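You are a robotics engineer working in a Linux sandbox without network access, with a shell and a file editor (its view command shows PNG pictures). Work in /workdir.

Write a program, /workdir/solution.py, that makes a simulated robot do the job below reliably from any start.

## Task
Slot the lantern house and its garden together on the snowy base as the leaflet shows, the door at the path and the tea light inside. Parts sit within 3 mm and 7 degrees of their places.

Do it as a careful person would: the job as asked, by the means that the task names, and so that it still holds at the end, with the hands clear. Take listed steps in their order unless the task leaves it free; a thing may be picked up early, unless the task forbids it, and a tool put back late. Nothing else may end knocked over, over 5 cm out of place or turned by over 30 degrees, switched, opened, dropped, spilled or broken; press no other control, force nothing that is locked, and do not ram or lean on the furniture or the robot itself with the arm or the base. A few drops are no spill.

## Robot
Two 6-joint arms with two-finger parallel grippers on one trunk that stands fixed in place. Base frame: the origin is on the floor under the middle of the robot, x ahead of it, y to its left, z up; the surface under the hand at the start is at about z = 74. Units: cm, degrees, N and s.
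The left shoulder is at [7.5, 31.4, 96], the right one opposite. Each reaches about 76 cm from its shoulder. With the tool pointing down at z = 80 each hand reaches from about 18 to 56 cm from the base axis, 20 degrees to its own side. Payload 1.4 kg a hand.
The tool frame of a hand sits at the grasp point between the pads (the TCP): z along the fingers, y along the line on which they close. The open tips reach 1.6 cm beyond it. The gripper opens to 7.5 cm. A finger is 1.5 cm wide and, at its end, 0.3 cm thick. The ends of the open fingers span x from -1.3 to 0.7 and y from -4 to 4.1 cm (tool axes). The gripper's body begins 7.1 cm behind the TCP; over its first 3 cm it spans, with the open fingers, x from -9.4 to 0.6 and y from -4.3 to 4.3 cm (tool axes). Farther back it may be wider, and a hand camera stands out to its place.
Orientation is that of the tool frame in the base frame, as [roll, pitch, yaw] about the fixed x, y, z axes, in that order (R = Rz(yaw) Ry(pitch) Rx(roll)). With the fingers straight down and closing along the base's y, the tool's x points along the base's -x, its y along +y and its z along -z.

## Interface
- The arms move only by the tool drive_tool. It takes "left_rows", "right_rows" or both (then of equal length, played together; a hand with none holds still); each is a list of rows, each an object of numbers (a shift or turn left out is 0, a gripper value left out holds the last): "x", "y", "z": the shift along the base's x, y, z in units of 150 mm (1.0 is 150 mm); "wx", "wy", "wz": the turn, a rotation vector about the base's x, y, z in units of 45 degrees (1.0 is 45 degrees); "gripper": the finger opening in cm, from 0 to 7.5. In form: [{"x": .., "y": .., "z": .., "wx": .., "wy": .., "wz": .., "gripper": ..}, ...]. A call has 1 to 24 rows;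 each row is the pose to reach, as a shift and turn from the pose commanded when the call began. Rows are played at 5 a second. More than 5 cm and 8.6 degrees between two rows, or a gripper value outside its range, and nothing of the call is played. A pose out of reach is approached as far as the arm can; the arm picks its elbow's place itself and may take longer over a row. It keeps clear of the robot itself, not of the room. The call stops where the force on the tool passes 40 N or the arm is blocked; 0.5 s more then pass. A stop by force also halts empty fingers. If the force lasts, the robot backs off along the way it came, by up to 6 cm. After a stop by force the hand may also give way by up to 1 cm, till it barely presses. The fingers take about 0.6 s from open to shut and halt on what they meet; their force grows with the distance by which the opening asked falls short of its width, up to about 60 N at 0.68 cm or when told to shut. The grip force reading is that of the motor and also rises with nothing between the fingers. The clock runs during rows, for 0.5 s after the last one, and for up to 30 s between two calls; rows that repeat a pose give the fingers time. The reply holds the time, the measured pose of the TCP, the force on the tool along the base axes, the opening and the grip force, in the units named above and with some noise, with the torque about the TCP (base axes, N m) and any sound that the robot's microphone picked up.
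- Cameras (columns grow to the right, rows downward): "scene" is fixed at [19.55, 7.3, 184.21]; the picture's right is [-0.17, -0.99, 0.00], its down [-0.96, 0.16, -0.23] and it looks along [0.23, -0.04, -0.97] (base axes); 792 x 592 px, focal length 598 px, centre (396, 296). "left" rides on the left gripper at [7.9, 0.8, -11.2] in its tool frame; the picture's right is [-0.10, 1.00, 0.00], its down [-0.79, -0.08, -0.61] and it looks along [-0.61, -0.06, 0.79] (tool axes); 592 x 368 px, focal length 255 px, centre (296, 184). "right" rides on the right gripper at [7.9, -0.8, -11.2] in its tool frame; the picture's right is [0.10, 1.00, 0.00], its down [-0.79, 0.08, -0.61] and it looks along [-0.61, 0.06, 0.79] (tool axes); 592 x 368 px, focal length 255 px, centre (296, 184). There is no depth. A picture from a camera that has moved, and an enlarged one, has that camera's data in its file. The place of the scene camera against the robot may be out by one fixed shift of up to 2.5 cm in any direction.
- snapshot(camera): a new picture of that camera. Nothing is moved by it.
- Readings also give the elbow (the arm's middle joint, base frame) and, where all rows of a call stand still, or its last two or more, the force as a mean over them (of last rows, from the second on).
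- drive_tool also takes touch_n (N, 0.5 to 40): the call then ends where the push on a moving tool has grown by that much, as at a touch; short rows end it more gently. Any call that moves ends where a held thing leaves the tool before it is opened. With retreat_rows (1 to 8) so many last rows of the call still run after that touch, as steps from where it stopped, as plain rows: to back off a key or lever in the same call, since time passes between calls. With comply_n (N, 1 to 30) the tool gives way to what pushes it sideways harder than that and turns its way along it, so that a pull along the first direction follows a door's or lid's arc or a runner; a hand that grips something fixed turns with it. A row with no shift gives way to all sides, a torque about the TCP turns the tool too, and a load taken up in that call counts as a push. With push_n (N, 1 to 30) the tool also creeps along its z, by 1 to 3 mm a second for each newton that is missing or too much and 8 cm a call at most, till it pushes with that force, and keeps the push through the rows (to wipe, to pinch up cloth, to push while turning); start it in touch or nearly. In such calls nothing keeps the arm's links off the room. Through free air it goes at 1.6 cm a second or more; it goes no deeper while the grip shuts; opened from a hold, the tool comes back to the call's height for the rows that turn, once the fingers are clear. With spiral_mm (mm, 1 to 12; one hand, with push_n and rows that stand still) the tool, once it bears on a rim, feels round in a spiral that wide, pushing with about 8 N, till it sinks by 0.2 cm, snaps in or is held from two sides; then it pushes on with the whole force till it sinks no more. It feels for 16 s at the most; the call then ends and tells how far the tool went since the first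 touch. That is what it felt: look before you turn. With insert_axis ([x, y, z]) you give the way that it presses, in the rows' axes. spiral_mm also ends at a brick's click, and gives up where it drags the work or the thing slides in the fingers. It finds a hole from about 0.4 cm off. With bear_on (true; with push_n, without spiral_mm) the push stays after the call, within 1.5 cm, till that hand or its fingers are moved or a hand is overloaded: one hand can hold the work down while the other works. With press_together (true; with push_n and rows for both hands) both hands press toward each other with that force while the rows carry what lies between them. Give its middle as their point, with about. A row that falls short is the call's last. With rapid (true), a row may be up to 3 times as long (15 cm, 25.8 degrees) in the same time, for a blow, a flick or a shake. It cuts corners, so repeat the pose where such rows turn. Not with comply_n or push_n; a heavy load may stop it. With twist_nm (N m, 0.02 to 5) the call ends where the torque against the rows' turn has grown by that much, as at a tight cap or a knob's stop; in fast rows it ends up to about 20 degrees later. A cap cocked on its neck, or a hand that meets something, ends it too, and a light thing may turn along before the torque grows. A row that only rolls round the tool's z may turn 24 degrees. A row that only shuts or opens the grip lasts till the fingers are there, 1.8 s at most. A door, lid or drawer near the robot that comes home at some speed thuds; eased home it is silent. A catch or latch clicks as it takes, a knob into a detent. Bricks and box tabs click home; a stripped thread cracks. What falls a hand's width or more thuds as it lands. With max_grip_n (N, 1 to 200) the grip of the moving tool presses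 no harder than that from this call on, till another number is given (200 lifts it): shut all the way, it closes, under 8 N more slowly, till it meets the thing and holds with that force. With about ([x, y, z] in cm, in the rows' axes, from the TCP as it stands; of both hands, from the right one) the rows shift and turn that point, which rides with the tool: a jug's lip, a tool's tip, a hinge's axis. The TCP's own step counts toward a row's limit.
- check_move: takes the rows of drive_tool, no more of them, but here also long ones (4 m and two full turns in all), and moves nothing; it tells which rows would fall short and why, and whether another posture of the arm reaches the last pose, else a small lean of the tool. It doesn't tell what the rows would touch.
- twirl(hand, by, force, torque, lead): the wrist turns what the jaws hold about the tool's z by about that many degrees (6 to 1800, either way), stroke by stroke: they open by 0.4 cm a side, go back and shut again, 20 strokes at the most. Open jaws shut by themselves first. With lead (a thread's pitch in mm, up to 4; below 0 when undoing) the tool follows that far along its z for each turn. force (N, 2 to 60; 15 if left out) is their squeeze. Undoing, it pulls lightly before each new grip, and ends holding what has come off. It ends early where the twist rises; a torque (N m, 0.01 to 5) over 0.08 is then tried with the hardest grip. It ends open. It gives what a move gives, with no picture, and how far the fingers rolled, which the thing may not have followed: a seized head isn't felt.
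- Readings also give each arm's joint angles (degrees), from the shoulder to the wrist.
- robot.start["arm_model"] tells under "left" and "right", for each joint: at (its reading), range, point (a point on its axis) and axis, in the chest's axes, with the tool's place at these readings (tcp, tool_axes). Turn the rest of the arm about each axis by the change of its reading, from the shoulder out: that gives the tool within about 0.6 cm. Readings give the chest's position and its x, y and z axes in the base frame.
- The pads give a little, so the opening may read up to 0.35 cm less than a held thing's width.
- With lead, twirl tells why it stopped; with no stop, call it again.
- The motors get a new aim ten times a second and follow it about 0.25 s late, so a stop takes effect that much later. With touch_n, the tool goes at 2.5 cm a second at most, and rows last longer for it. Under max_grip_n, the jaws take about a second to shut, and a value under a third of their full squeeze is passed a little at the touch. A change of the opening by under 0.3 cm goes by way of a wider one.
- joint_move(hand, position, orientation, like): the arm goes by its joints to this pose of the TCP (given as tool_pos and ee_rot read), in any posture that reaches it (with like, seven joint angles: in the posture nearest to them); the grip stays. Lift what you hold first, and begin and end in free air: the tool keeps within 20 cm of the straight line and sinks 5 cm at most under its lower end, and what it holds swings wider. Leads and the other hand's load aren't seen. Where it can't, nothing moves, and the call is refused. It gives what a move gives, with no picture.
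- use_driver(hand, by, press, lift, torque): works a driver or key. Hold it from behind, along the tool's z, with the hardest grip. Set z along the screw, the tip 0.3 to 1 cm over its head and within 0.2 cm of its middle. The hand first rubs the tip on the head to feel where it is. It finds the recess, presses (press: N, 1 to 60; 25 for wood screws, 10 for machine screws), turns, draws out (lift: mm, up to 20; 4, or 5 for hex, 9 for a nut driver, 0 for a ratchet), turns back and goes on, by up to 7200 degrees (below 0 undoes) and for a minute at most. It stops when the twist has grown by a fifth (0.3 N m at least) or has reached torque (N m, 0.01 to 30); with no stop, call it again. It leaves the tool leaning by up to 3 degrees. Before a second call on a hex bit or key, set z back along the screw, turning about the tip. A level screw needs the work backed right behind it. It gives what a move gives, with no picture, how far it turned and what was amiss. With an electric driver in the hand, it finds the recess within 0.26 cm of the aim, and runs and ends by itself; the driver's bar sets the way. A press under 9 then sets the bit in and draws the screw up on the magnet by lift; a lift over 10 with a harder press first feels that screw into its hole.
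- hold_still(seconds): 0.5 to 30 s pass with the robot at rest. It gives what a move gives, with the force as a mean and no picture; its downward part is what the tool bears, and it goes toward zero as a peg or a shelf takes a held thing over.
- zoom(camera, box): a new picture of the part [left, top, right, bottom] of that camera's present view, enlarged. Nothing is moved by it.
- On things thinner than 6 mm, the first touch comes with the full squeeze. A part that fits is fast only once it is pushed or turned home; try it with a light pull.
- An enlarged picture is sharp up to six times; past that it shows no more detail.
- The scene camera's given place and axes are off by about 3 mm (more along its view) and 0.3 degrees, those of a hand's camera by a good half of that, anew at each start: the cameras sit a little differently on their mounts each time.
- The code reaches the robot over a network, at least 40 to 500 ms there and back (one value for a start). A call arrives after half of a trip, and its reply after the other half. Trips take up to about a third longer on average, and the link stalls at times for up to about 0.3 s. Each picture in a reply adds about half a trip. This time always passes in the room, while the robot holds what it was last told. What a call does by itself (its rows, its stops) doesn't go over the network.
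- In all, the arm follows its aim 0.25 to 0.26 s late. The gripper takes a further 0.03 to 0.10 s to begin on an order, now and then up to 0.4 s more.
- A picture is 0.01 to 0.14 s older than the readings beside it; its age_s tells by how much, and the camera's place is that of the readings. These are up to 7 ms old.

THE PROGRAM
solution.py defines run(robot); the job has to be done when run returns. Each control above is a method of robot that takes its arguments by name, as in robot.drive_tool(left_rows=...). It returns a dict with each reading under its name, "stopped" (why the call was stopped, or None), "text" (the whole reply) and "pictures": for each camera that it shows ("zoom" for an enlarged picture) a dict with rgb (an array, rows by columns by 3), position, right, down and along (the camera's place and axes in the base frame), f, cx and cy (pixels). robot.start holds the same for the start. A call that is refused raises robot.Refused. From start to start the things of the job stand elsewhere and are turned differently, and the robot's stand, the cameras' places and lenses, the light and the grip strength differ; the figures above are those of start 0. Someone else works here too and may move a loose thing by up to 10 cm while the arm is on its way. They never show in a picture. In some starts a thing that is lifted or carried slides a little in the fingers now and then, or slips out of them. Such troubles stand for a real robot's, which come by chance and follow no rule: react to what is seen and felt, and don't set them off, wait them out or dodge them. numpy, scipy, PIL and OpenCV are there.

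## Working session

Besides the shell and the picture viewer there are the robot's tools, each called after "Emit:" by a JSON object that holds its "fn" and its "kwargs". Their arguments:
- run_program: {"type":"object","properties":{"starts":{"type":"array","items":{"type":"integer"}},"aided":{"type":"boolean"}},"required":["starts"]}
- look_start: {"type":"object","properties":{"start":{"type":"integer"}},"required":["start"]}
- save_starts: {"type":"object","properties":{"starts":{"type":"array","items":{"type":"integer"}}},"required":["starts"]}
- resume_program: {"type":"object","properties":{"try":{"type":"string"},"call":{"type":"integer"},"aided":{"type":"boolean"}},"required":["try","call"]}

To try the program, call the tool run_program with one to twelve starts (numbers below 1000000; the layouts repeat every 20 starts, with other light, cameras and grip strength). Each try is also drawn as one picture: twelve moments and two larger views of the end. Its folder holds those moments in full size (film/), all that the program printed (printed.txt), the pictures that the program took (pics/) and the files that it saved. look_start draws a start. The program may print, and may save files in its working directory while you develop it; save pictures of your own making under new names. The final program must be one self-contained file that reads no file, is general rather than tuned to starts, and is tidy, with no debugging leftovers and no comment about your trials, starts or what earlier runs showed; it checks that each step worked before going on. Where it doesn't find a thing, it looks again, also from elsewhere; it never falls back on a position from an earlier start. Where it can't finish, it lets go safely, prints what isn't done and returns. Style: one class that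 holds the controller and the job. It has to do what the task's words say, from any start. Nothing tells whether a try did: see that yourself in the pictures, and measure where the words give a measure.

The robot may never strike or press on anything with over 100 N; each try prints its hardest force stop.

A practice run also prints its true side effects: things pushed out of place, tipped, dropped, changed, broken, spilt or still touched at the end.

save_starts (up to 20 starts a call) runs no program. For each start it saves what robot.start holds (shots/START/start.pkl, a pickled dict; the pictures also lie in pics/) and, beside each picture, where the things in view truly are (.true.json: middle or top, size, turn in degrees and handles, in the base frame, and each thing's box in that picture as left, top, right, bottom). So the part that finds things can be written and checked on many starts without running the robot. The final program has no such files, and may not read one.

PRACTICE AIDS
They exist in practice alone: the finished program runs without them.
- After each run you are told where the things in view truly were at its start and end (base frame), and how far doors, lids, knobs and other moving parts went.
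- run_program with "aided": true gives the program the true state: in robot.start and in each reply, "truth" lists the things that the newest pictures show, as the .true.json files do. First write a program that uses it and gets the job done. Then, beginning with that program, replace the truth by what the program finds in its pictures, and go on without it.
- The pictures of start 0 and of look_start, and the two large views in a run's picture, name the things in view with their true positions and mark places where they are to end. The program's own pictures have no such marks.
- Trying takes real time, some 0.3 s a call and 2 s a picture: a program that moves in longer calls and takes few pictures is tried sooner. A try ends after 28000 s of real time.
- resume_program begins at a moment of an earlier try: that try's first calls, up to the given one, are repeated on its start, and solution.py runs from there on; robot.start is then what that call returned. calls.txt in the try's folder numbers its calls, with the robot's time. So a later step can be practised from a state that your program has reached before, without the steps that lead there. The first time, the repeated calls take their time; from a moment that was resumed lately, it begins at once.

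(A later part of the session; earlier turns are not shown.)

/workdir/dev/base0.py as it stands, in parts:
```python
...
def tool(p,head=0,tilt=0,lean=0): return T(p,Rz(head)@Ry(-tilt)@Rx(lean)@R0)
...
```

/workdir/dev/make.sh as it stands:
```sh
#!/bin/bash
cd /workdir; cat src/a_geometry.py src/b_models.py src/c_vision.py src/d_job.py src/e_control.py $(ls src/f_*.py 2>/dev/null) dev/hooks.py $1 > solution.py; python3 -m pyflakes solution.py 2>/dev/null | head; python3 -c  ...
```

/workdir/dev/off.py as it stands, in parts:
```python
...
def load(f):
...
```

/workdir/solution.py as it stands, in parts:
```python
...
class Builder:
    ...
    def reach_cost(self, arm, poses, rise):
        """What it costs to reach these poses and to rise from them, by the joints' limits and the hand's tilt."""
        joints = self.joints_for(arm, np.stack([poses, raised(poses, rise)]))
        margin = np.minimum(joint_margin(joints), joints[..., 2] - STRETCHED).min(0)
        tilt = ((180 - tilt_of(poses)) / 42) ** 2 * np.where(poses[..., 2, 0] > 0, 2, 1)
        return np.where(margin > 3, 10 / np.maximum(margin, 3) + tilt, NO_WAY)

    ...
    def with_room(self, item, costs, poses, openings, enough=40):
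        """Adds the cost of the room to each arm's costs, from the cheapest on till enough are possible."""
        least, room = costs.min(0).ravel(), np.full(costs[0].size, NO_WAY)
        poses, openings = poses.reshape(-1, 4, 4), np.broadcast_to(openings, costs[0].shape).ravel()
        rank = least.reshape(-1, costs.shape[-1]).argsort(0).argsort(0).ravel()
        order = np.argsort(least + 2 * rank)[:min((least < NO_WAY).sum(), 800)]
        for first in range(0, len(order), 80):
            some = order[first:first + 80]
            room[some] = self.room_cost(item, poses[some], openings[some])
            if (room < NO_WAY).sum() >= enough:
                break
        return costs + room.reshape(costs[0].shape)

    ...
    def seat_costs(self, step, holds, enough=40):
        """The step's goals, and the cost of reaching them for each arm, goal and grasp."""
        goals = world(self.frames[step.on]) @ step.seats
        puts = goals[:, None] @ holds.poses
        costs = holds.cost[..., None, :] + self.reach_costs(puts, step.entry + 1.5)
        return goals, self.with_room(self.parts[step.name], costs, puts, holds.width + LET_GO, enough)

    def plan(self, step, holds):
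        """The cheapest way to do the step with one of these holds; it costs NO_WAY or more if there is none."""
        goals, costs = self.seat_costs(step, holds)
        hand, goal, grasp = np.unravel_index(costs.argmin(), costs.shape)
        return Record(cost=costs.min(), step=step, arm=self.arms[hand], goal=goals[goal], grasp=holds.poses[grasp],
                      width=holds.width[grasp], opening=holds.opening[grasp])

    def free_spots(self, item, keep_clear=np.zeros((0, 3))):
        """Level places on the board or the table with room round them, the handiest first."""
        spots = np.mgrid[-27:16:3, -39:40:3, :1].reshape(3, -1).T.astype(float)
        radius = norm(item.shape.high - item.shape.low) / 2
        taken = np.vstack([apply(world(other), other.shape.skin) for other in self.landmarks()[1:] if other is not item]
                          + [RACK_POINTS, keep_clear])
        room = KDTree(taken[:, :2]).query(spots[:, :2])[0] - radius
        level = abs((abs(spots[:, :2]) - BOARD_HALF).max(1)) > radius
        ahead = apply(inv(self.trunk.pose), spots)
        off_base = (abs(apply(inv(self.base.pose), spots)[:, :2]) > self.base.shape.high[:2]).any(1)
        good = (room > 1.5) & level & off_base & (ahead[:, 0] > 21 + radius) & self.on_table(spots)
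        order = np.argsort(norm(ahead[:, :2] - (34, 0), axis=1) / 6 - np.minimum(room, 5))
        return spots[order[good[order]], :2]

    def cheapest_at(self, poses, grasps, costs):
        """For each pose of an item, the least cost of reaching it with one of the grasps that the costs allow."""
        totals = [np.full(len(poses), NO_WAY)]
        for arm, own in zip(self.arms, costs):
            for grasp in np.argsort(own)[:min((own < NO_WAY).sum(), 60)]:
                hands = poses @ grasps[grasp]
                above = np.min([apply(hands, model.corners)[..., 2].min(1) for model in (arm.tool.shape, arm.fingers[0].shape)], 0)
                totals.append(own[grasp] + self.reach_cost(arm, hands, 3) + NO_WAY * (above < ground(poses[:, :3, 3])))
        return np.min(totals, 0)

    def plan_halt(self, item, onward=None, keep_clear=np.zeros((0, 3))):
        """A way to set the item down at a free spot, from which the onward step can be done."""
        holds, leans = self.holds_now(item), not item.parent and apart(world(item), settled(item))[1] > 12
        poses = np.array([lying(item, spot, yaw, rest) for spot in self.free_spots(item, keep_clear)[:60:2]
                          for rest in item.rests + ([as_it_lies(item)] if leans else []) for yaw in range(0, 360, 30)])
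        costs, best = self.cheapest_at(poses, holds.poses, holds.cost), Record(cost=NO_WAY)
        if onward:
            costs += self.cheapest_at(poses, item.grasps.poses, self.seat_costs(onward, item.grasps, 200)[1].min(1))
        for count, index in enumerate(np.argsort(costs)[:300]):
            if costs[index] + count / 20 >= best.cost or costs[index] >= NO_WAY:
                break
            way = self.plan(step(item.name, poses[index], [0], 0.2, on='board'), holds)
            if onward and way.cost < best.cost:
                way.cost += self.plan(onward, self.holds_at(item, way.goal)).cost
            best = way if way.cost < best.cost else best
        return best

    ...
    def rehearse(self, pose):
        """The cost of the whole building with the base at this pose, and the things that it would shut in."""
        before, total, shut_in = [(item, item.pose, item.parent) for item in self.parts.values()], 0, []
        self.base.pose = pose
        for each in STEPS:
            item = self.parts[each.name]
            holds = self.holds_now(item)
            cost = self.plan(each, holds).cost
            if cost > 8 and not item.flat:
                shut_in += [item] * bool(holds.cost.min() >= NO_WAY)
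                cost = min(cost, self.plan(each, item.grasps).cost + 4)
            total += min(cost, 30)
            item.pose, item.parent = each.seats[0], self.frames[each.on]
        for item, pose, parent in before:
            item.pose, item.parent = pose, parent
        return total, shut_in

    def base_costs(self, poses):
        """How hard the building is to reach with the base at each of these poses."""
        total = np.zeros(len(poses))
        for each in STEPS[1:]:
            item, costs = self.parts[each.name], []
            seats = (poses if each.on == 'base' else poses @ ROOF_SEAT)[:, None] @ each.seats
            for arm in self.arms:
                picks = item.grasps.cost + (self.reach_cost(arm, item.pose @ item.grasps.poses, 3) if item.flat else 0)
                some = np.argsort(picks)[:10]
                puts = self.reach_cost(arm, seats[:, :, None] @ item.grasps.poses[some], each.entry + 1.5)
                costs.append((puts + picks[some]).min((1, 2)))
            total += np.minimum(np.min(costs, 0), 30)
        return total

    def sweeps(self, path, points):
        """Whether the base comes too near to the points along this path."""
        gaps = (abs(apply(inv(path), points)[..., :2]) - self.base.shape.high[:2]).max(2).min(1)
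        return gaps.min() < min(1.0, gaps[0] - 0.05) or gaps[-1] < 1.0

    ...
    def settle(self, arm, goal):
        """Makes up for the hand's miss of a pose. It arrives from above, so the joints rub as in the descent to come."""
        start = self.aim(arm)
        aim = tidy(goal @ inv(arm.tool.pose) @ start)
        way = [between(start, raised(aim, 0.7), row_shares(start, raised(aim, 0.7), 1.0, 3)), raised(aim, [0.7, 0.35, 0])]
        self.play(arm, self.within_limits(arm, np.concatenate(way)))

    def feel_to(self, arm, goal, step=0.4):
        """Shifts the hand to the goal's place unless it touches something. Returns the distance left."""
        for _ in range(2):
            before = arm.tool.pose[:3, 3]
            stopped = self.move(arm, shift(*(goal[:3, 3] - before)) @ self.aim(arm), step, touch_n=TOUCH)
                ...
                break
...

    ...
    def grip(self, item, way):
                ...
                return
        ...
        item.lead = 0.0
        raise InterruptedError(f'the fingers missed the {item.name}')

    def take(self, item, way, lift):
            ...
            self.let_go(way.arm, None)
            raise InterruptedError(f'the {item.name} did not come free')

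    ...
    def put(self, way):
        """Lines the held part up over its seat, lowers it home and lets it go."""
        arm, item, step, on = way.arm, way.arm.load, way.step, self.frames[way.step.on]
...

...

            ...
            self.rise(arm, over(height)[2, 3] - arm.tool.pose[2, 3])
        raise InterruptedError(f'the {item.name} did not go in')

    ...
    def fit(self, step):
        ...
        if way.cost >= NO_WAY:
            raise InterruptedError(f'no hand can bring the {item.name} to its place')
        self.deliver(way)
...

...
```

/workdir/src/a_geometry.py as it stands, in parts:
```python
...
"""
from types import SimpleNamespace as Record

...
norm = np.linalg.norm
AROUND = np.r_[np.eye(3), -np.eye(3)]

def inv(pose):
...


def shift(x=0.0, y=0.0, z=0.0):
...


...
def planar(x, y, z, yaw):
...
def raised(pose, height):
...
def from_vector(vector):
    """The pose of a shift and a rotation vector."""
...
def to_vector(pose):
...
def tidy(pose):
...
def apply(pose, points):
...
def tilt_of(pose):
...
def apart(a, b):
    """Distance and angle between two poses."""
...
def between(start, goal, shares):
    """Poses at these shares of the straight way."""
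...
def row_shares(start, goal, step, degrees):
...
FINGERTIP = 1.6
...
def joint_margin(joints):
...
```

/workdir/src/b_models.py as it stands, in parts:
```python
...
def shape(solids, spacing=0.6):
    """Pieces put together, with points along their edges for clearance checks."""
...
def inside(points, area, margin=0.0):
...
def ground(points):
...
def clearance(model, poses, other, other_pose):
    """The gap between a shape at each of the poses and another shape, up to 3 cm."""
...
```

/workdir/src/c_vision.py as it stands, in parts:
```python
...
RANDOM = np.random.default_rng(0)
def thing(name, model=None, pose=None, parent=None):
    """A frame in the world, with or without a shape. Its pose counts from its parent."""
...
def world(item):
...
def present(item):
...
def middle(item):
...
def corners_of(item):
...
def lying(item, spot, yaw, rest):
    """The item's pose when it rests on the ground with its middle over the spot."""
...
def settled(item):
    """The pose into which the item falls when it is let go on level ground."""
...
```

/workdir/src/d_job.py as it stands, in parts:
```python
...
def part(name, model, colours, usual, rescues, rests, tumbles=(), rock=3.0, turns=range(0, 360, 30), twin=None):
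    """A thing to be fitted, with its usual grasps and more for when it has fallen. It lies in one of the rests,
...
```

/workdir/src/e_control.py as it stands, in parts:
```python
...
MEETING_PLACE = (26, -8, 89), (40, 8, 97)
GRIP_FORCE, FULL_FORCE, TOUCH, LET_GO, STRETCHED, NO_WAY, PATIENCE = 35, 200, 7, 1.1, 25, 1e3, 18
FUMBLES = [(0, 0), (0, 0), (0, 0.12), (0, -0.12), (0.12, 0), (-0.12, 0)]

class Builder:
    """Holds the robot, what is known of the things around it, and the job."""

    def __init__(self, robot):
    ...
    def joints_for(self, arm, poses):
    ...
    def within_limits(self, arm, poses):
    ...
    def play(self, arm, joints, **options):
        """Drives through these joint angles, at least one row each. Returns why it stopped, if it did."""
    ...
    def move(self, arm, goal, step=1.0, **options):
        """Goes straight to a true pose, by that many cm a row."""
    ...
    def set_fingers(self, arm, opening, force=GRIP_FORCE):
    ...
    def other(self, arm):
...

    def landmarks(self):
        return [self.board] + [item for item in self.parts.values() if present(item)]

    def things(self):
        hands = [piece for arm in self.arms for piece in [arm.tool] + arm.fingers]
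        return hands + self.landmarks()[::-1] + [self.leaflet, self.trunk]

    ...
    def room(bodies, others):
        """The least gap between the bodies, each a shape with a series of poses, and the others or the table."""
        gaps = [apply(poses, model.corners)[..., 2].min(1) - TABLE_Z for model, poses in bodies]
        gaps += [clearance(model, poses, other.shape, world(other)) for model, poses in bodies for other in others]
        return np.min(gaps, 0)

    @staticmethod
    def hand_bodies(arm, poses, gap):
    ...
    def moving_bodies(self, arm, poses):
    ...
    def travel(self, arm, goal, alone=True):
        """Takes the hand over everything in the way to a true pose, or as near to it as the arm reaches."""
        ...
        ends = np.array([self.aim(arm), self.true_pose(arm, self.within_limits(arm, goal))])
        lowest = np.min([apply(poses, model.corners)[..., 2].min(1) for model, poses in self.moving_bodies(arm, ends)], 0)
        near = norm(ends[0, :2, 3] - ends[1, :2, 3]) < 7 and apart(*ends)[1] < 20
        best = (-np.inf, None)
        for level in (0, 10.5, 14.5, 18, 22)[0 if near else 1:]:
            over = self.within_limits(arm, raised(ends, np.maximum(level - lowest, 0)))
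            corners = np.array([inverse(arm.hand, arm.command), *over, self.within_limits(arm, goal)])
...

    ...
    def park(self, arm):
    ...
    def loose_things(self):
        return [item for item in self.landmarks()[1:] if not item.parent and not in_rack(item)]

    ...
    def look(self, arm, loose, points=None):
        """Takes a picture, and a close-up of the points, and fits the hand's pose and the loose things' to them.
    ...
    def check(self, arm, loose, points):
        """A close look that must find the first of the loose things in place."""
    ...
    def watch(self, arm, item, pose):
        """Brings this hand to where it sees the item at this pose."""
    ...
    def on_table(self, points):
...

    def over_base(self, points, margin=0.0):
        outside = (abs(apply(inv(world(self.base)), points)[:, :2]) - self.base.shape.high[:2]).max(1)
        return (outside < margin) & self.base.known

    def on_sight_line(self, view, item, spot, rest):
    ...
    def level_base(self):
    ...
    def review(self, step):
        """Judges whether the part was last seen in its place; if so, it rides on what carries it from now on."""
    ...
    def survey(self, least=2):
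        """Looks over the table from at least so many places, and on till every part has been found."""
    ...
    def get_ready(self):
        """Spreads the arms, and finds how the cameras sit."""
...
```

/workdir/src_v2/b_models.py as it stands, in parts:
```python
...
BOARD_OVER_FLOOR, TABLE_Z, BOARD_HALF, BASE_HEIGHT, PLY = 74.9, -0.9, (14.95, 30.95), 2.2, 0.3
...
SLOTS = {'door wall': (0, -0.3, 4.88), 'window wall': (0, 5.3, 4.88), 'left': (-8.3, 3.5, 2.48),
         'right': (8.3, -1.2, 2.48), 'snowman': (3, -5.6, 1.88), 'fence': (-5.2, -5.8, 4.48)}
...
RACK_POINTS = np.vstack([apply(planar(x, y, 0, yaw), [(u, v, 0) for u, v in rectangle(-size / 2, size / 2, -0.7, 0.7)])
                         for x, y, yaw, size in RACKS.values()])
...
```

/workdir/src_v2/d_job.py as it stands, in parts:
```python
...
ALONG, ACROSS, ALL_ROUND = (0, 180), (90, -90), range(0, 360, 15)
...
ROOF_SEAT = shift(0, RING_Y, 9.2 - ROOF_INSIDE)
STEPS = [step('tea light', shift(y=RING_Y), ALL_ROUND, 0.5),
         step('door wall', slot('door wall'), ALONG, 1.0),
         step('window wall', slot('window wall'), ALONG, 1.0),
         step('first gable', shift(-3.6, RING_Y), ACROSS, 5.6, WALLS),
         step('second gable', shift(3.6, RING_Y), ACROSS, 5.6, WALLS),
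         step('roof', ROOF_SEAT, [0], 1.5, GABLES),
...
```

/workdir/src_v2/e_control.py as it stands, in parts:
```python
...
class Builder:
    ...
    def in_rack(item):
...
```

```bash
cd /workdir; python3 - <<'EOF'
p='src/e_control.py'; s=open(p).read()
def rep(a,b,count=1):
    global s
    assert s.count(a)>=1,a
    s=s.replace(a,b,count)
rep('''    def landmarks(self):
        return [self.board] + [item for item in self.parts.values() if present(item)]
''','''    def found(self):
        return [item for item in self.parts.values() if present(item)]

    def landmarks(self):
        return self.found() + [self.board]
''')
rep("self.landmarks()[::-1]","self.landmarks()")
rep("self.landmarks()[1:]","self.found()")
open(p,'w').write(s)
EOF
cat > src/f_handling.py <<'EOF'

    # ---- planning

    def reach_cost(self, arm, poses, rise):
        """What it costs to reach these poses and to rise from them, by the joints' limits and the hand's tilt."""
        joints = self.joints_for(arm, np.stack([poses, raised(poses, rise)]))
        margin = np.minimum(joint_margin(joints), joints[..., 2] - STRETCHED).min(0)
        tilt = ((180 - tilt_of(poses)) / 42) ** 2 * np.where(poses[..., 2, 0] > 0, 2, 1)
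        return np.where(margin > 3, 10 / np.maximum(margin, 3) + tilt, NO_WAY)

    def reach_costs(self, poses, rise):
        return np.array([self.reach_cost(arm, poses, rise) for arm in self.arms])

    def surroundings(self, item):
        return [other for other in self.landmarks() + [self.leaflet, self.trunk] if other is not item]

    def room_cost(self, poses, opening, others):
        """What it costs to have an open hand at these poses, by how near it comes to the others."""
        gap = self.room(self.hand_bodies(self.arms[0], poses, opening), others)
        return np.where(gap > 0.1, 2 * np.maximum(1 - gap, 0) ** 2, NO_WAY)

    def with_room(self, item, costs, poses, openings, enough=40):
        """Adds the cost of the room to each arm's costs, from the cheapest on till enough are possible."""
        least, room = costs.min(0).ravel(), np.full(costs[0].size, NO_WAY)
        poses, openings = poses.reshape(-1, 4, 4), np.broadcast_to(openings, costs[0].shape).ravel()
        rank = least.reshape(-1, costs.shape[-1]).argsort(0).argsort(0).ravel()
        order = np.argsort(least + 2 * rank)[:min((least < NO_WAY).sum(), 800)]
        for first in range(0, len(order), 80):
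            some = order[first:first + 80]
            room[some] = self.room_cost(poses[some], openings[some], self.surroundings(item))
            if (room < NO_WAY).sum() >= enough:
                break
        return costs + room.reshape(costs[0].shape)

    def holds_at(self, item, grasps, pose):
        """The grasps, with what each costs each arm where the item lies at this pose."""
        picks = pose @ grasps.pose
        return grasps, self.with_room(item, grasps.cost + self.reach_costs(picks, 3), picks, grasps.opening, 200)

    def holds_now(self, item, grasps):
        holder = self.holder(item)
        if holder is None:
            return self.holds_at(item, grasps, world(item))
        return (np.rec.array([(inv(item.pose), holder.width, holder.width + LET_GO, 0, False)], GRASP),
                np.array([[0.0 if arm is holder else NO_WAY] for arm in self.arms]))

    def seat_costs(self, step, grasps, costs, enough=40):
        """The step's goals, and the cost of reaching them for each arm, goal and grasp."""
        goals = world(self.frames[step.on]) @ step.seats
        puts = goals[:, None] @ grasps.pose
        costs = costs[..., None, :] + self.reach_costs(puts, step.entry + 1.5)
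        return goals, self.with_room(self.parts[step.name], costs, puts, grasps.width + LET_GO, enough)

    def onward_costs(self, step, grasps):
        """What the step costs each arm once it holds the part with each of the grasps."""
        return self.seat_costs(step, grasps, grasps.cost, 200)[1].min(1)

    def plan(self, step, holds):
        """The cheapest way to do the step with one of these holds; it costs NO_WAY or more if there is none."""
        goals, costs = self.seat_costs(step, *holds)
        hand, goal, grasp = np.unravel_index(costs.argmin(), costs.shape)
        return Record(cost=costs.min(), step=step, arm=self.arms[hand], grasp=holds[0][grasp], goal=goals[goal])

    def free_spots(self, item, keep_clear=NO_POINTS):
        """Level places on the board or the table with room round them, the handiest first."""
        spots = np.mgrid[-27:16:3, -45:40:3, :1].reshape(3, -1).T.astype(float)
        radius = norm(item.shape.size) / 2
        taken = np.vstack([apply(world(other), other.shape.skin) for other in self.found() if other is not item]
                          + [RACK_POINTS, keep_clear])
        room = KDTree(taken[:, :2]).query(spots[:, :2])[0] - radius
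        level = abs((abs(spots[:, :2]) - BOARD_HALF).max(1)) > radius
        ahead = apply(inv(self.trunk.pose), spots)
        good = (room > 1.5) & level & ~self.over_base(spots) & (ahead[:, 0] > 21 + radius)
        good &= inside(spots, SAFE_GROUND, radius) & self.on_table(spots)
        order = np.argsort(norm(ahead[:, :2] - (34, 0), axis=1) / 6 - np.minimum(room, 5))
        return spots[order[good[order]], :2]

    def cheapest_at(self, poses, grasps, costs):
        """For each pose of an item, the least cost of reaching it with one of the grasps that the costs allow."""
        totals = [np.full(len(poses), NO_WAY)]
        for arm, own in zip(self.arms, costs):
            for grasp in cheapest(own, 60):
                hands = poses @ grasps.pose[grasp]
                sunk = lowest(self.hand_bodies(arm, hands, grasps.opening[grasp])) < ground(poses[:, :3, 3])
                totals.append(own[grasp] + self.reach_cost(arm, hands, 3) + NO_WAY * sunk)
        return np.min(totals, 0)

    def plan_halt(self, item, holds, onward=None, keep_clear=NO_POINTS):
        """A way to set the item down at a free spot, from which the onward step can be done."""
        leans = not item.parent and apart(world(item), settled(item))[1] > 12
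        poses = np.array([lying(item, spot, yaw, rest) for spot in self.free_spots(item, keep_clear)[:60:2]
                          for rest in item.rests + [item.pose] * int(leans) for yaw in range(0, 360, 30)]).reshape(-1, 4, 4)
        costs, best = self.cheapest_at(poses, *holds), Record(cost=NO_WAY)
        if onward:
            costs += self.cheapest_at(poses, item.grasps, self.onward_costs(onward, item.grasps))
        for count, index in enumerate(cheapest(costs, 300)):
            if costs[index] + count / 20 >= best.cost:
                break
            way = self.plan(step(item.name, poses[index], [0], 0.2, on='board'), holds)
            if onward and way.cost < best.cost:
                way.cost += self.plan(onward, self.holds_at(item, item.grasps, way.goal)).cost
            best = cheaper(best, way)
        return best

    def plan_halts(self, item, holds):
        """A way to stand the item upright at a free spot, or to a halt from which that can be done."""
        places = [lying(item, spot, 0, item.rests[0]) for spot in self.free_spots(item)[:40:4]]
        if not places:
            return Record(cost=NO_WAY)
        stand = step(item.name, np.array(places), ALL_ROUND[::2], 0.2, on='board')
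        way = self.plan(stand, holds) if tilt_of(world(item)) > 45 else Record(cost=NO_WAY)
        return way if way.cost < NO_WAY else self.plan_halt(item, holds, stand)

    def meeting_cost(self, arm, poses):
        """What it costs to have the hand here and to back off; the camera should have the board in view."""
        costs = np.maximum(self.reach_cost(arm, poses, 0), self.reach_cost(arm, poses @ shift(z=-6), 0))
        return costs + 6 * np.maximum((poses @ arm.camera.pose)[..., 2, 2] + 0.7, 0)

    def plan_handover(self, item, holds, takes, onward):
        """A way to pass the item to the other hand, for which each of the takes has these onward costs."""
        places = apply(self.trunk.pose, RANDOM.uniform(*MEETING_PLACE, (2500, 3)))
        turns = Rotation.from_quat(RANDOM.normal(size=(len(places), 4))).as_rotvec(degrees=True)
        poses, best = from_vector(np.c_[places, turns]) @ shift(*-item.shape.centre), Record(cost=NO_WAY)
        others, backs = self.surroundings(item), shift(z=np.array([0, -2.5, -6]))
        poses = poses[self.room([(item.shape, poses)], others) > 2.5]
        for giver, giving, taking in zip(self.arms, holds[1], onward[::-1]):
            some = cheapest(taking, 60)
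            if not len(some) or giving.min() >= NO_WAY:
                continue
            taking, some = taking[some] + self.meeting_cost(self.other(giver), poses[:, None] @ takes.pose[some]), takes[some]
            for index in cheapest(giving, 12):
                give = holds[0][index]
                costs = taking + giving[index] + self.meeting_cost(giver, poses @ give.pose)[:, None]
                costs += self.passing_cost(give, some)
                for pose, take in zip(*np.unravel_index(cheapest(costs.ravel(), 20), costs.shape)):
                    hands = poses[pose] @ np.concatenate([give.pose @ backs, some.pose[take] @ backs])
                    if costs[pose, take] < best.cost and self.room(self.hand_bodies(giver, hands, 7.5), others).min() > 1.5:
                        best = Record(cost=costs[pose, take], step=None, arm=giver, grasp=give, goal=poses[pose], take=some[take])
        return best

    def passing_cost(self, give, takes):
        """What it costs to bring one hand to each of the takes while the other holds on, and to take that one away."""
        aloft, arm, gaps = shift(z=100), self.arms[0], []
        for out, back in ((0, 0), (0, 2.5), (0, 6), (2.5, 0)):
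            giver = [thing('hand', *body) for body in self.hand_bodies(arm, aloft @ give.pose @ shift(z=-out), give.width + 0.5)]
            gaps.append(self.room(self.hand_bodies(arm, aloft @ takes.pose @ shift(z=-back), takes.width + WIDE), giver))
        gap = np.min(gaps, 0)
        return np.where(gap > 0.3, 3 * np.maximum(1.5 - gap, 0) ** 2, NO_WAY)

    def plan_route(self, goal):
        """The way to do a step, or else the first leg of a way round, by halts or by the other hand."""
        item = self.parts[goal.name]
        for grasps in (item.grasps, item.all_grasps):
            holds = self.holds_now(item, grasps)
            way = self.plan(goal, holds)
            if not item.flat and way.cost > 8:
                way = cheaper(way, self.plan_halt(item, holds, goal))
            if not item.flat and way.cost >= NO_WAY:
                way = self.plan_halts(item, holds)
            if way.cost < NO_WAY:
                return way
        way = self.plan_handover(item, holds, item.grasps, self.onward_costs(goal, item.grasps))
        if way.cost >= NO_WAY:
            spare = item.all_grasps[~item.all_grasps.low]
            way = self.plan_handover(item, holds, spare, spare.cost + RANDOM.uniform(0, 4, (2, len(spare))))
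        return way

    def rehearse(self, pose):
        """The cost of the whole building with the base at this pose, and the things that it would shut in."""
        before, total, shut_in = [(item, item.pose, item.parent) for item in self.parts.values()], 0, []
        self.base.pose = pose
        for each in STEPS:
            item = self.parts[each.name]
            holds = self.holds_now(item, item.grasps)
            cost = self.plan(each, holds).cost
            if cost > 8 and not item.flat:
                shut_in += [item] * bool(holds[1].min() >= NO_WAY)
                cost = min(cost, self.onward_costs(each, item.grasps).min() + 4)
            total += min(cost, 30)
            item.pose, item.parent = each.seats[0], self.frames[each.on]
        for item, pose, parent in before:
            item.pose, item.parent = pose, parent
        return total, shut_in

    def base_costs(self, poses):
        """How hard the building is to reach with the base at each of these poses."""
        total = np.zeros(len(poses))
        for each in STEPS[1:]:
            item, costs = self.parts[each.name], []
            seats = (poses if each.on == 'base' else poses @ ROOF_SEAT)[:, None] @ each.seats
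            for arm in self.arms:
                picks = item.grasps.cost + (self.reach_cost(arm, item.pose @ item.grasps.pose, 3) if item.flat else 0)
                some = np.argsort(picks)[:10]
                puts = self.reach_cost(arm, seats[:, :, None] @ item.grasps.pose[some], each.entry + 1.5)
                costs.append((puts + picks[some]).min((1, 2)))
            total += np.minimum(np.min(costs, 0), 30)
        return total

    def sweeps(self, path, points):
        """Whether the base comes too near to the points along this path."""
        gaps = (abs(apply(inv(path), points)[..., :2]) - self.base.shape.high[:2]).max(2).min(1)
        return gaps.min() < min(1.0, gaps[0] - 0.05) or gaps[-1] < 1.0

    def plan_base(self):
        """Where the base is best built on, how to carry it there, and what has to be moved out of the way first."""
        grid = np.mgrid[-8:5:2, -6:5:2, 0:360:15].reshape(3, -1)
        goals = planar(grid[0], grid[1], BASE_HEIGHT, grid[2])
        slots = apply(goals, [(x, y, 0) for x, y, _ in SLOTS.values()])
        ahead = apply(inv(self.trunk.pose) @ goals, self.base.shape.corners)[..., 0].min(1)
        goals = goals[(abs(slots[..., 0]).max(1) < BOARD_HALF[0] - 1) & (ahead > 22)]
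        distance, angle = apart(self.base.pose, goals)
        efforts, (limit, shut_in), trials = 2 + distance / 15 + angle / 120, self.rehearse(self.base.pose), 0
        best, grasps = Record(arm=None, path=self.base.pose[None], blocking=shut_in), self.base.grasps
        fixed = np.vstack([RACK_POINTS] + [corners_of(item) for item in self.found() if in_rack(item)])
        for guess, effort, goal in sorted(zip(self.base_costs(goals) + efforts, efforts, goals), key=lambda trial: trial[0]):
            if guess >= limit or trials >= 8:
                break
            path = between(self.base.pose, goal, np.linspace(0, 1, 13))
            if self.sweeps(path, fixed):
                continue
            blocking = [item for item in self.loose_things() if item is not self.base and self.sweeps(path, corners_of(item))]
            reach = (grasps.cost + self.reach_costs(path[:, None] @ grasps.pose, 3).max(1)) / 2 + 3 * len(blocking)
            if guess + reach.min() >= limit:
                continue
            (cost, shut_in), trials = self.rehearse(goal), trials + 1
            for hand, index in zip(*np.unravel_index(cheapest(reach.ravel(), 20), reach.shape)):
                if cost + effort + reach[hand, index] >= limit:
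                    break
                if self.room_cost(path @ grasps.pose[index], grasps.opening[index], self.surroundings(self.base)).max() < NO_WAY:
                    limit = cost + effort + reach[hand, index]
                    best = Record(arm=self.arms[hand], grasp=grasps[index], path=path, blocking=blocking + shut_in)
        return best

    # ---- handling

    def settle(self, arm, goal):
        """Makes up for the hand's miss of a pose. It arrives from above, so the joints rub as in the descent to come."""
        start = self.aim(arm)
        aim = tidy(goal @ inv(arm.tool.pose) @ start)
        way = [between(start, raised(aim, 0.7), row_shares(start, raised(aim, 0.7), 1.0, 3)), raised(aim, [0.7, 0.35, 0])]
        self.play(arm, self.within_limits(arm, np.concatenate(way)))

    def feel_to(self, arm, goal, step=0.4):
        """Shifts the hand to the goal's place unless it touches something. Returns the distance left."""
        for _ in range(2):
            before = arm.tool.pose[:3, 3]
            stopped = self.move(arm, shift(*(goal[:3, 3] - before)) @ self.aim(arm), step, touch_n=TOUCH)
            if not stopped or norm(arm.tool.pose[:3, 3] - before) < 0.15:
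                break
        return norm(goal[:3, 3] - arm.tool.pose[:3, 3])

    def touch_down(self, arm, depth):
        self.move(arm, raised(self.aim(arm), -depth), 0.2, touch_n=TOUCH)

    def rise(self, arm, height):
        self.move(arm, raised(self.aim(arm), height), 0.6)

    def grip(self, arm, item, grasp):
        """Brings the open fingers round the item, which may be in the other hand, and closes them on it."""
        giver, pick = self.holder(item), world(item) @ grasp.pose
        up = np.array([0, 0, 1]) - pick[2, 1] * pick[:3, 1]
        back = -pick[:3, 2] if giver or norm(up) < 0.7 else up / norm(up)
        height = ((corners_of(item) - apply(pick, [(0, 0, FINGERTIP)])) @ back).max() + 0.8
        opening, firmness = grasp.width + WIDE if giver else grasp.opening, FULL_FORCE if item is self.base else GRIP_FORCE

        def over(distance):
            return shift(*back * distance) @ world(item) @ grasp.pose

        self.travel(arm, over(height + 5), alone=not giver)
        self.set_fingers(arm, opening)
        self.check(arm, [item], corners_of(item))
        self.travel(arm, over(height + 1), alone=not giver)
        self.move(arm, over(height))
        for _ in range(4):
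            self.check(arm, [item], corners_of(item) if item is not self.base else apply(over(0), 3 * AROUND))
            miss = to_vector(inv(over(height)) @ arm.tool.pose)
            if abs(miss[1]) < 0.07 and norm(miss[:3]) < 0.2 and norm(miss[3:]) < 1.2:
                break
            self.settle(arm, over(height))
        if self.feel_to(arm, over(0)) < 0.35:
            if grasp.low:
                self.touch_down(arm, 0.5)
            self.look(arm, [item], apply(over(0), 3 * AROUND))
            self.set_fingers(arm, 0, firmness)
            if max(grasp.width - 0.45, 0.1) < arm.gap < grasp.width + 0.2:
                pads = shift(z=1.2)
                slide = to_vector(inv(arm.tool.pose @ pads) @ over(0) @ pads) * [1, 0, 1, 0, 1, 0]
                item.pose, item.parent = tidy(pads @ from_vector(slide) @ inv(pads) @ inv(grasp.pose)), arm.tool
                arm.load, arm.width, arm.origin = item, grasp.width, arm.tool.pose
                return
            self.set_fingers(arm, opening)
        self.move(arm, over(height))
        item.lead = 0.0
        raise InterruptedError(f'the fingers missed the {item.name}')

    def take(self, arm, item, grasp):
        lift = 1.0 + (STEP_OF[item.name].entry if self.over_base(middle(item)[None])[0] else 1.0)
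        self.grip(arm, item, grasp)
        if self.feel_to(arm, raised(arm.tool.pose, lift), 0.3) > 0.6:
            self.let_go(arm, None)
            raise InterruptedError(f'the {item.name} did not come free')

    def let_go(self, arm, parent):
        item, arm.load = arm.load, None
        item.parent, item.pose = parent, tidy(inv(world(parent)) @ world(item) if parent else world(item))
        self.set_fingers(arm, arm.width + LET_GO)
        self.rise(arm, max(corners_of(item)[:, 2].max() + 1.2 - apply(arm.tool.pose, [(0, 0, FINGERTIP)])[0, 2], 1.0))

    def hand_over(self, way):
        giver, taker, item = way.arm, self.other(way.arm), way.arm.load
        self.travel(giver, way.goal @ inv(item.pose))
        self.check(giver, [item], corners_of(item))
        self.grip(taker, item, way.take)
        giver.load = None
        self.set_fingers(giver, giver.width + LET_GO)
        self.move(giver, self.aim(giver) @ shift(z=-6), 0.6)
        self.park(giver)

    def put(self, way):
        """Lines the held part up over its seat, lowers it home and lets it go."""
        arm, item, step, on = way.arm, way.arm.load, way.step, self.frames[way.step.on]
        seat, height, watcher = inv(world(on)) @ way.goal, step.entry + 0.45, self.other(arm)
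        names = () if on is self.board else dict.fromkeys(('base', step.on, *step.supports))
        involved = [self.parts[name] for name in names] + [item]

        def over(level, offset=(0, 0)):
            return raised(world(on) @ seat @ shift(*offset), level) @ inv(item.pose)

        def scene():
            return np.vstack([corners_of(item), apply(world(on) @ seat, item.shape.corners)])

        self.travel(arm, over(height + 6))
        self.check(arm, involved, scene())
        self.travel(arm, over(height + 1.5))
        self.watch(watcher, item, raised(world(on) @ seat, height / 2))
        for offset in FUMBLES:
            self.move(arm, over(height + 0.5))
            for count in range(5):
                self.check(arm, involved, scene())
                if count == 0:
                    self.look(watcher, [item], scene())
                miss = to_vector(inv(over(height, offset) @ item.pose) @ world(item))
                if norm(miss[:2]) < 0.06 and abs(miss[2]) < 0.2 and norm(miss[3:]) < 1.0:
                    break
                self.settle(arm, over(height, offset))
            if self.feel_to(arm, over(0.25, offset)) < 0.2:
                self.feel_to(arm, over(-0.3, offset), 0.12)
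            if arm.tool.pose[2, 3] - over(0)[2, 3] < 0.3:
                item.pose = inv(arm.tool.pose) @ world(on) @ seat
                self.let_go(arm, None if on is self.board else on)
                if on is self.board:
                    item.pose = settled(item)
                self.look(arm, involved, corners_of(item))
                self.check(watcher, [item], corners_of(item))
                return
            self.rise(arm, over(height)[2, 3] - arm.tool.pose[2, 3])
        raise InterruptedError(f'the {item.name} did not go in')

    def deliver(self, item, way):
        if not way.arm.load:
            self.take(way.arm, item, way.grasp)
        if way.step:
            self.put(way)
        else:
            self.hand_over(way)

    def carry_base(self, way):
        arm = way.arm
        self.grip(arm, self.base, way.grasp)
        start = world(self.base)
        self.rise(arm, 0.9)
        path = between(start, way.path[-1], row_shares(start, way.path[-1], 0.8, 3))
        self.play(arm, self.within_limits(arm, path @ inv(start) @ self.aim(arm)))
        self.touch_down(arm, 1.2)
        self.let_go(arm, None)
        self.level_base()
        self.rise(arm, 5)
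        self.check(arm, [self.base], corners_of(self.base))

    def put_back(self, arm):
        """Lowers what the hand holds where it was taken, till it rests."""
        self.travel(arm, raised(arm.origin, 3))
        self.touch_down(arm, lowest(self.moving_bodies(arm, arm.tool.pose[None]))[0] - TABLE_Z)
        self.let_go(arm, None)

    # ---- the job

    def undone(self):
        return [each for each in STEPS if self.parts[each.name].parent is not self.frames[each.on]]

    def place_base(self):
        """Takes the base to where both hands can work on it, or moves one thing out of its way."""
        way = self.plan_base()
        swept = np.vstack([apply(way.path, self.base.shape.skin * grow).reshape(-1, 3) for grow in (1, (1.25, 1.35, 1))])
        for item in way.blocking:
            aside = self.plan_halt(item, self.holds_now(item, item.grasps), keep_clear=swept)
            if aside.cost < NO_WAY:
                self.deliver(item, aside)
                return
            if way.arm and self.sweeps(way.path, corners_of(item)):
                way.arm = None
        if way.arm:
            self.carry_base(way)
        distance, angle = apart(self.base.pose, way.path[-1])
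        self.base_placed = way.arm is None or distance < 1 and angle < 5

    def advance(self):
        """One leg of the work: with what a hand holds, or else with the base, or else with the next part."""
        held, undone = [STEP_OF[arm.load.name] for arm in self.arms if arm.load], self.undone()
        step, placing = (held + undone)[0], not (self.base_placed or held) and len(undone) == len(STEPS)
        item = self.parts[step.name]
        for needed in self.parts.values() if placing else (self.base, self.frames[step.on], item):
            if not needed.known:
                raise InterruptedError(f'the {needed.name} was not found')
        if placing:
            self.place_base()
            return
        way = self.plan_route(step) if step is undone[0] else self.plan_halt(item, self.holds_now(item, item.grasps))
        if way.cost >= NO_WAY:
            raise InterruptedError(f'no hand can bring the {item.name} to its place')
        self.deliver(item, way)
        if way.step is step:
            self.review(step)

    def build(self):
        """Does the steps in their order. After any trouble, and at the end, it looks round before it goes on."""
        self.get_ready()
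        tries, outlooks = Counter(), 4
        while outlooks or self.undone():
            tries[len(self.undone())] += 1
            if max(tries.values()) > PATIENCE:
                raise InterruptedError('there was no headway')
            try:
                if outlooks:
                    self.survey(outlooks)
                    outlooks = 0
                else:
                    self.advance()
                    outlooks = 0 if self.undone() else 4
            except InterruptedError as trouble:
                print(f'{trouble}; looking round')
                outlooks = max(outlooks, 2)

    def finish(self):
        """Sets down what a hand still holds, and takes both hands clear."""
        for arm in sorted(self.arms, key=lambda each: not each.load):
            try:
                if arm.load:
                    self.put_back(arm)
                self.park(arm)
            except (InterruptedError, self.robot.Refused) as trouble:
                print(trouble)
EOF
cat > src/g_run.py <<'EOF'


def run(robot):
    builder = Builder(robot)
    try:
        builder.build()
    except (InterruptedError, robot.Refused) as trouble:
        print(f'Stopping: {trouble}')
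    builder.finish()
    undone = [each.name for each in builder.undone()]
    print('Not in place: ' + ', '.join(undone) if undone else 'The lantern house and its garden are built.')
EOF
python3 - <<'EOF'
def edit(p,pairs):
    s=open(p).read()
    for a,b in pairs:
        assert a in s,(p,a)
        s=s.replace(a,b,1)
    open(p,'w').write(s)
edit('/workdir/src/a_geometry.py',[("from types import","from collections import Counter\nfrom types import"),
 ("AROUND = np.r_[np.eye(3), -np.eye(3)]","AROUND, NO_POINTS = np.r_[np.eye(3), -np.eye(3)], np.zeros((0, 3))")])
edit('/workdir/src/e_control.py',[("GRIP_FORCE, FULL_FORCE, TOUCH, LET_GO, STRETCHED, NO_WAY, PATIENCE = 35, 200, 7, 1.1, 25, 1e3, 18",
"GRIP_FORCE, FULL_FORCE, TOUCH, LET_GO, WIDE = 35, 200, 7, 1.1, 2.2\nSTRETCHED, NO_WAY, PATIENCE = 25, 1e3, 18"),
("\n\nclass Builder:",'''

def cheapest(costs, count):
    """The indices of up to so many of the least costs that are possible at all."""
    return np.argsort(costs)[:min((costs < NO_WAY).sum(), count)]


def cheaper(way, other):
    return other if other.cost < way.cost else way


def lowest(bodies):
    """The height of the lowest point of the bodies, each a shape with a series of poses."""
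    return np.min([apply(poses, model.corners)[..., 2].min(1) for model, poses in bodies], 0)


class Builder:'''),
('''        """The least gap between the bodies, each a shape with a series of poses, and the others or the table."""
        gaps = [apply(poses, model.corners)[..., 2].min(1) - TABLE_Z for model, poses in bodies]
        gaps += [clearance(model, poses, other.shape, world(other)) for model, poses in bodies for other in others]
        return np.min(gaps, 0)
''','''        """The least gap between the bodies and the others or the table."""
        gaps = [clearance(model, poses, other.shape, world(other)) for model, poses in bodies for other in others]
        return np.min(gaps + [lowest(bodies) - TABLE_Z], 0)
'''),
("        lowest = np.min([apply(poses, model.corners)[..., 2].min(1) for model, poses in self.moving_bodies(arm, ends)], 0)\n","        heights = lowest(self.moving_bodies(arm, ends))\n"),
("level - lowest, 0","level - heights, 0"),
('''    def over_base(self, points, margin=0.0):
        outside = (abs(apply(inv(world(self.base)), points)[:, :2]) - self.base.shape.high[:2]).max(1)
        return (outside < margin) & self.base.known
''','''    def over_base(self, points):
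        return (abs(apply(inv(world(self.base)), points)[:, :2]) < self.base.shape.high[:2]).all(1) & self.base.known
'''),
])
edit('/workdir/src/f_handling.py',[("        for count, index in enumerate(np.argsort","        for count, index in enumerate(np.argsort")][:0])
edit('/workdir/src/f_handling.py',[("order = np.argsort(least + 2 * rank)[:min((least < NO_WAY).sum(), 800)]","order = np.argsort(least + 2 * rank)[:min((least < NO_WAY).sum(), 800)]")])
EOF
sed -i '1{/^$/d}' src/f_handling.py; tail -c 300 src/e_control.py | cat -A | tail -3; head -3 src/f_handling.py
```

```text
        for arm in self.arms:$
            self.swing(arm, self.own_side(arm, AGAINST_WALL))$
            self.fit_camera(arm)$
    # ---- planning

    def reach_cost(self, arm, poses, rise):
```

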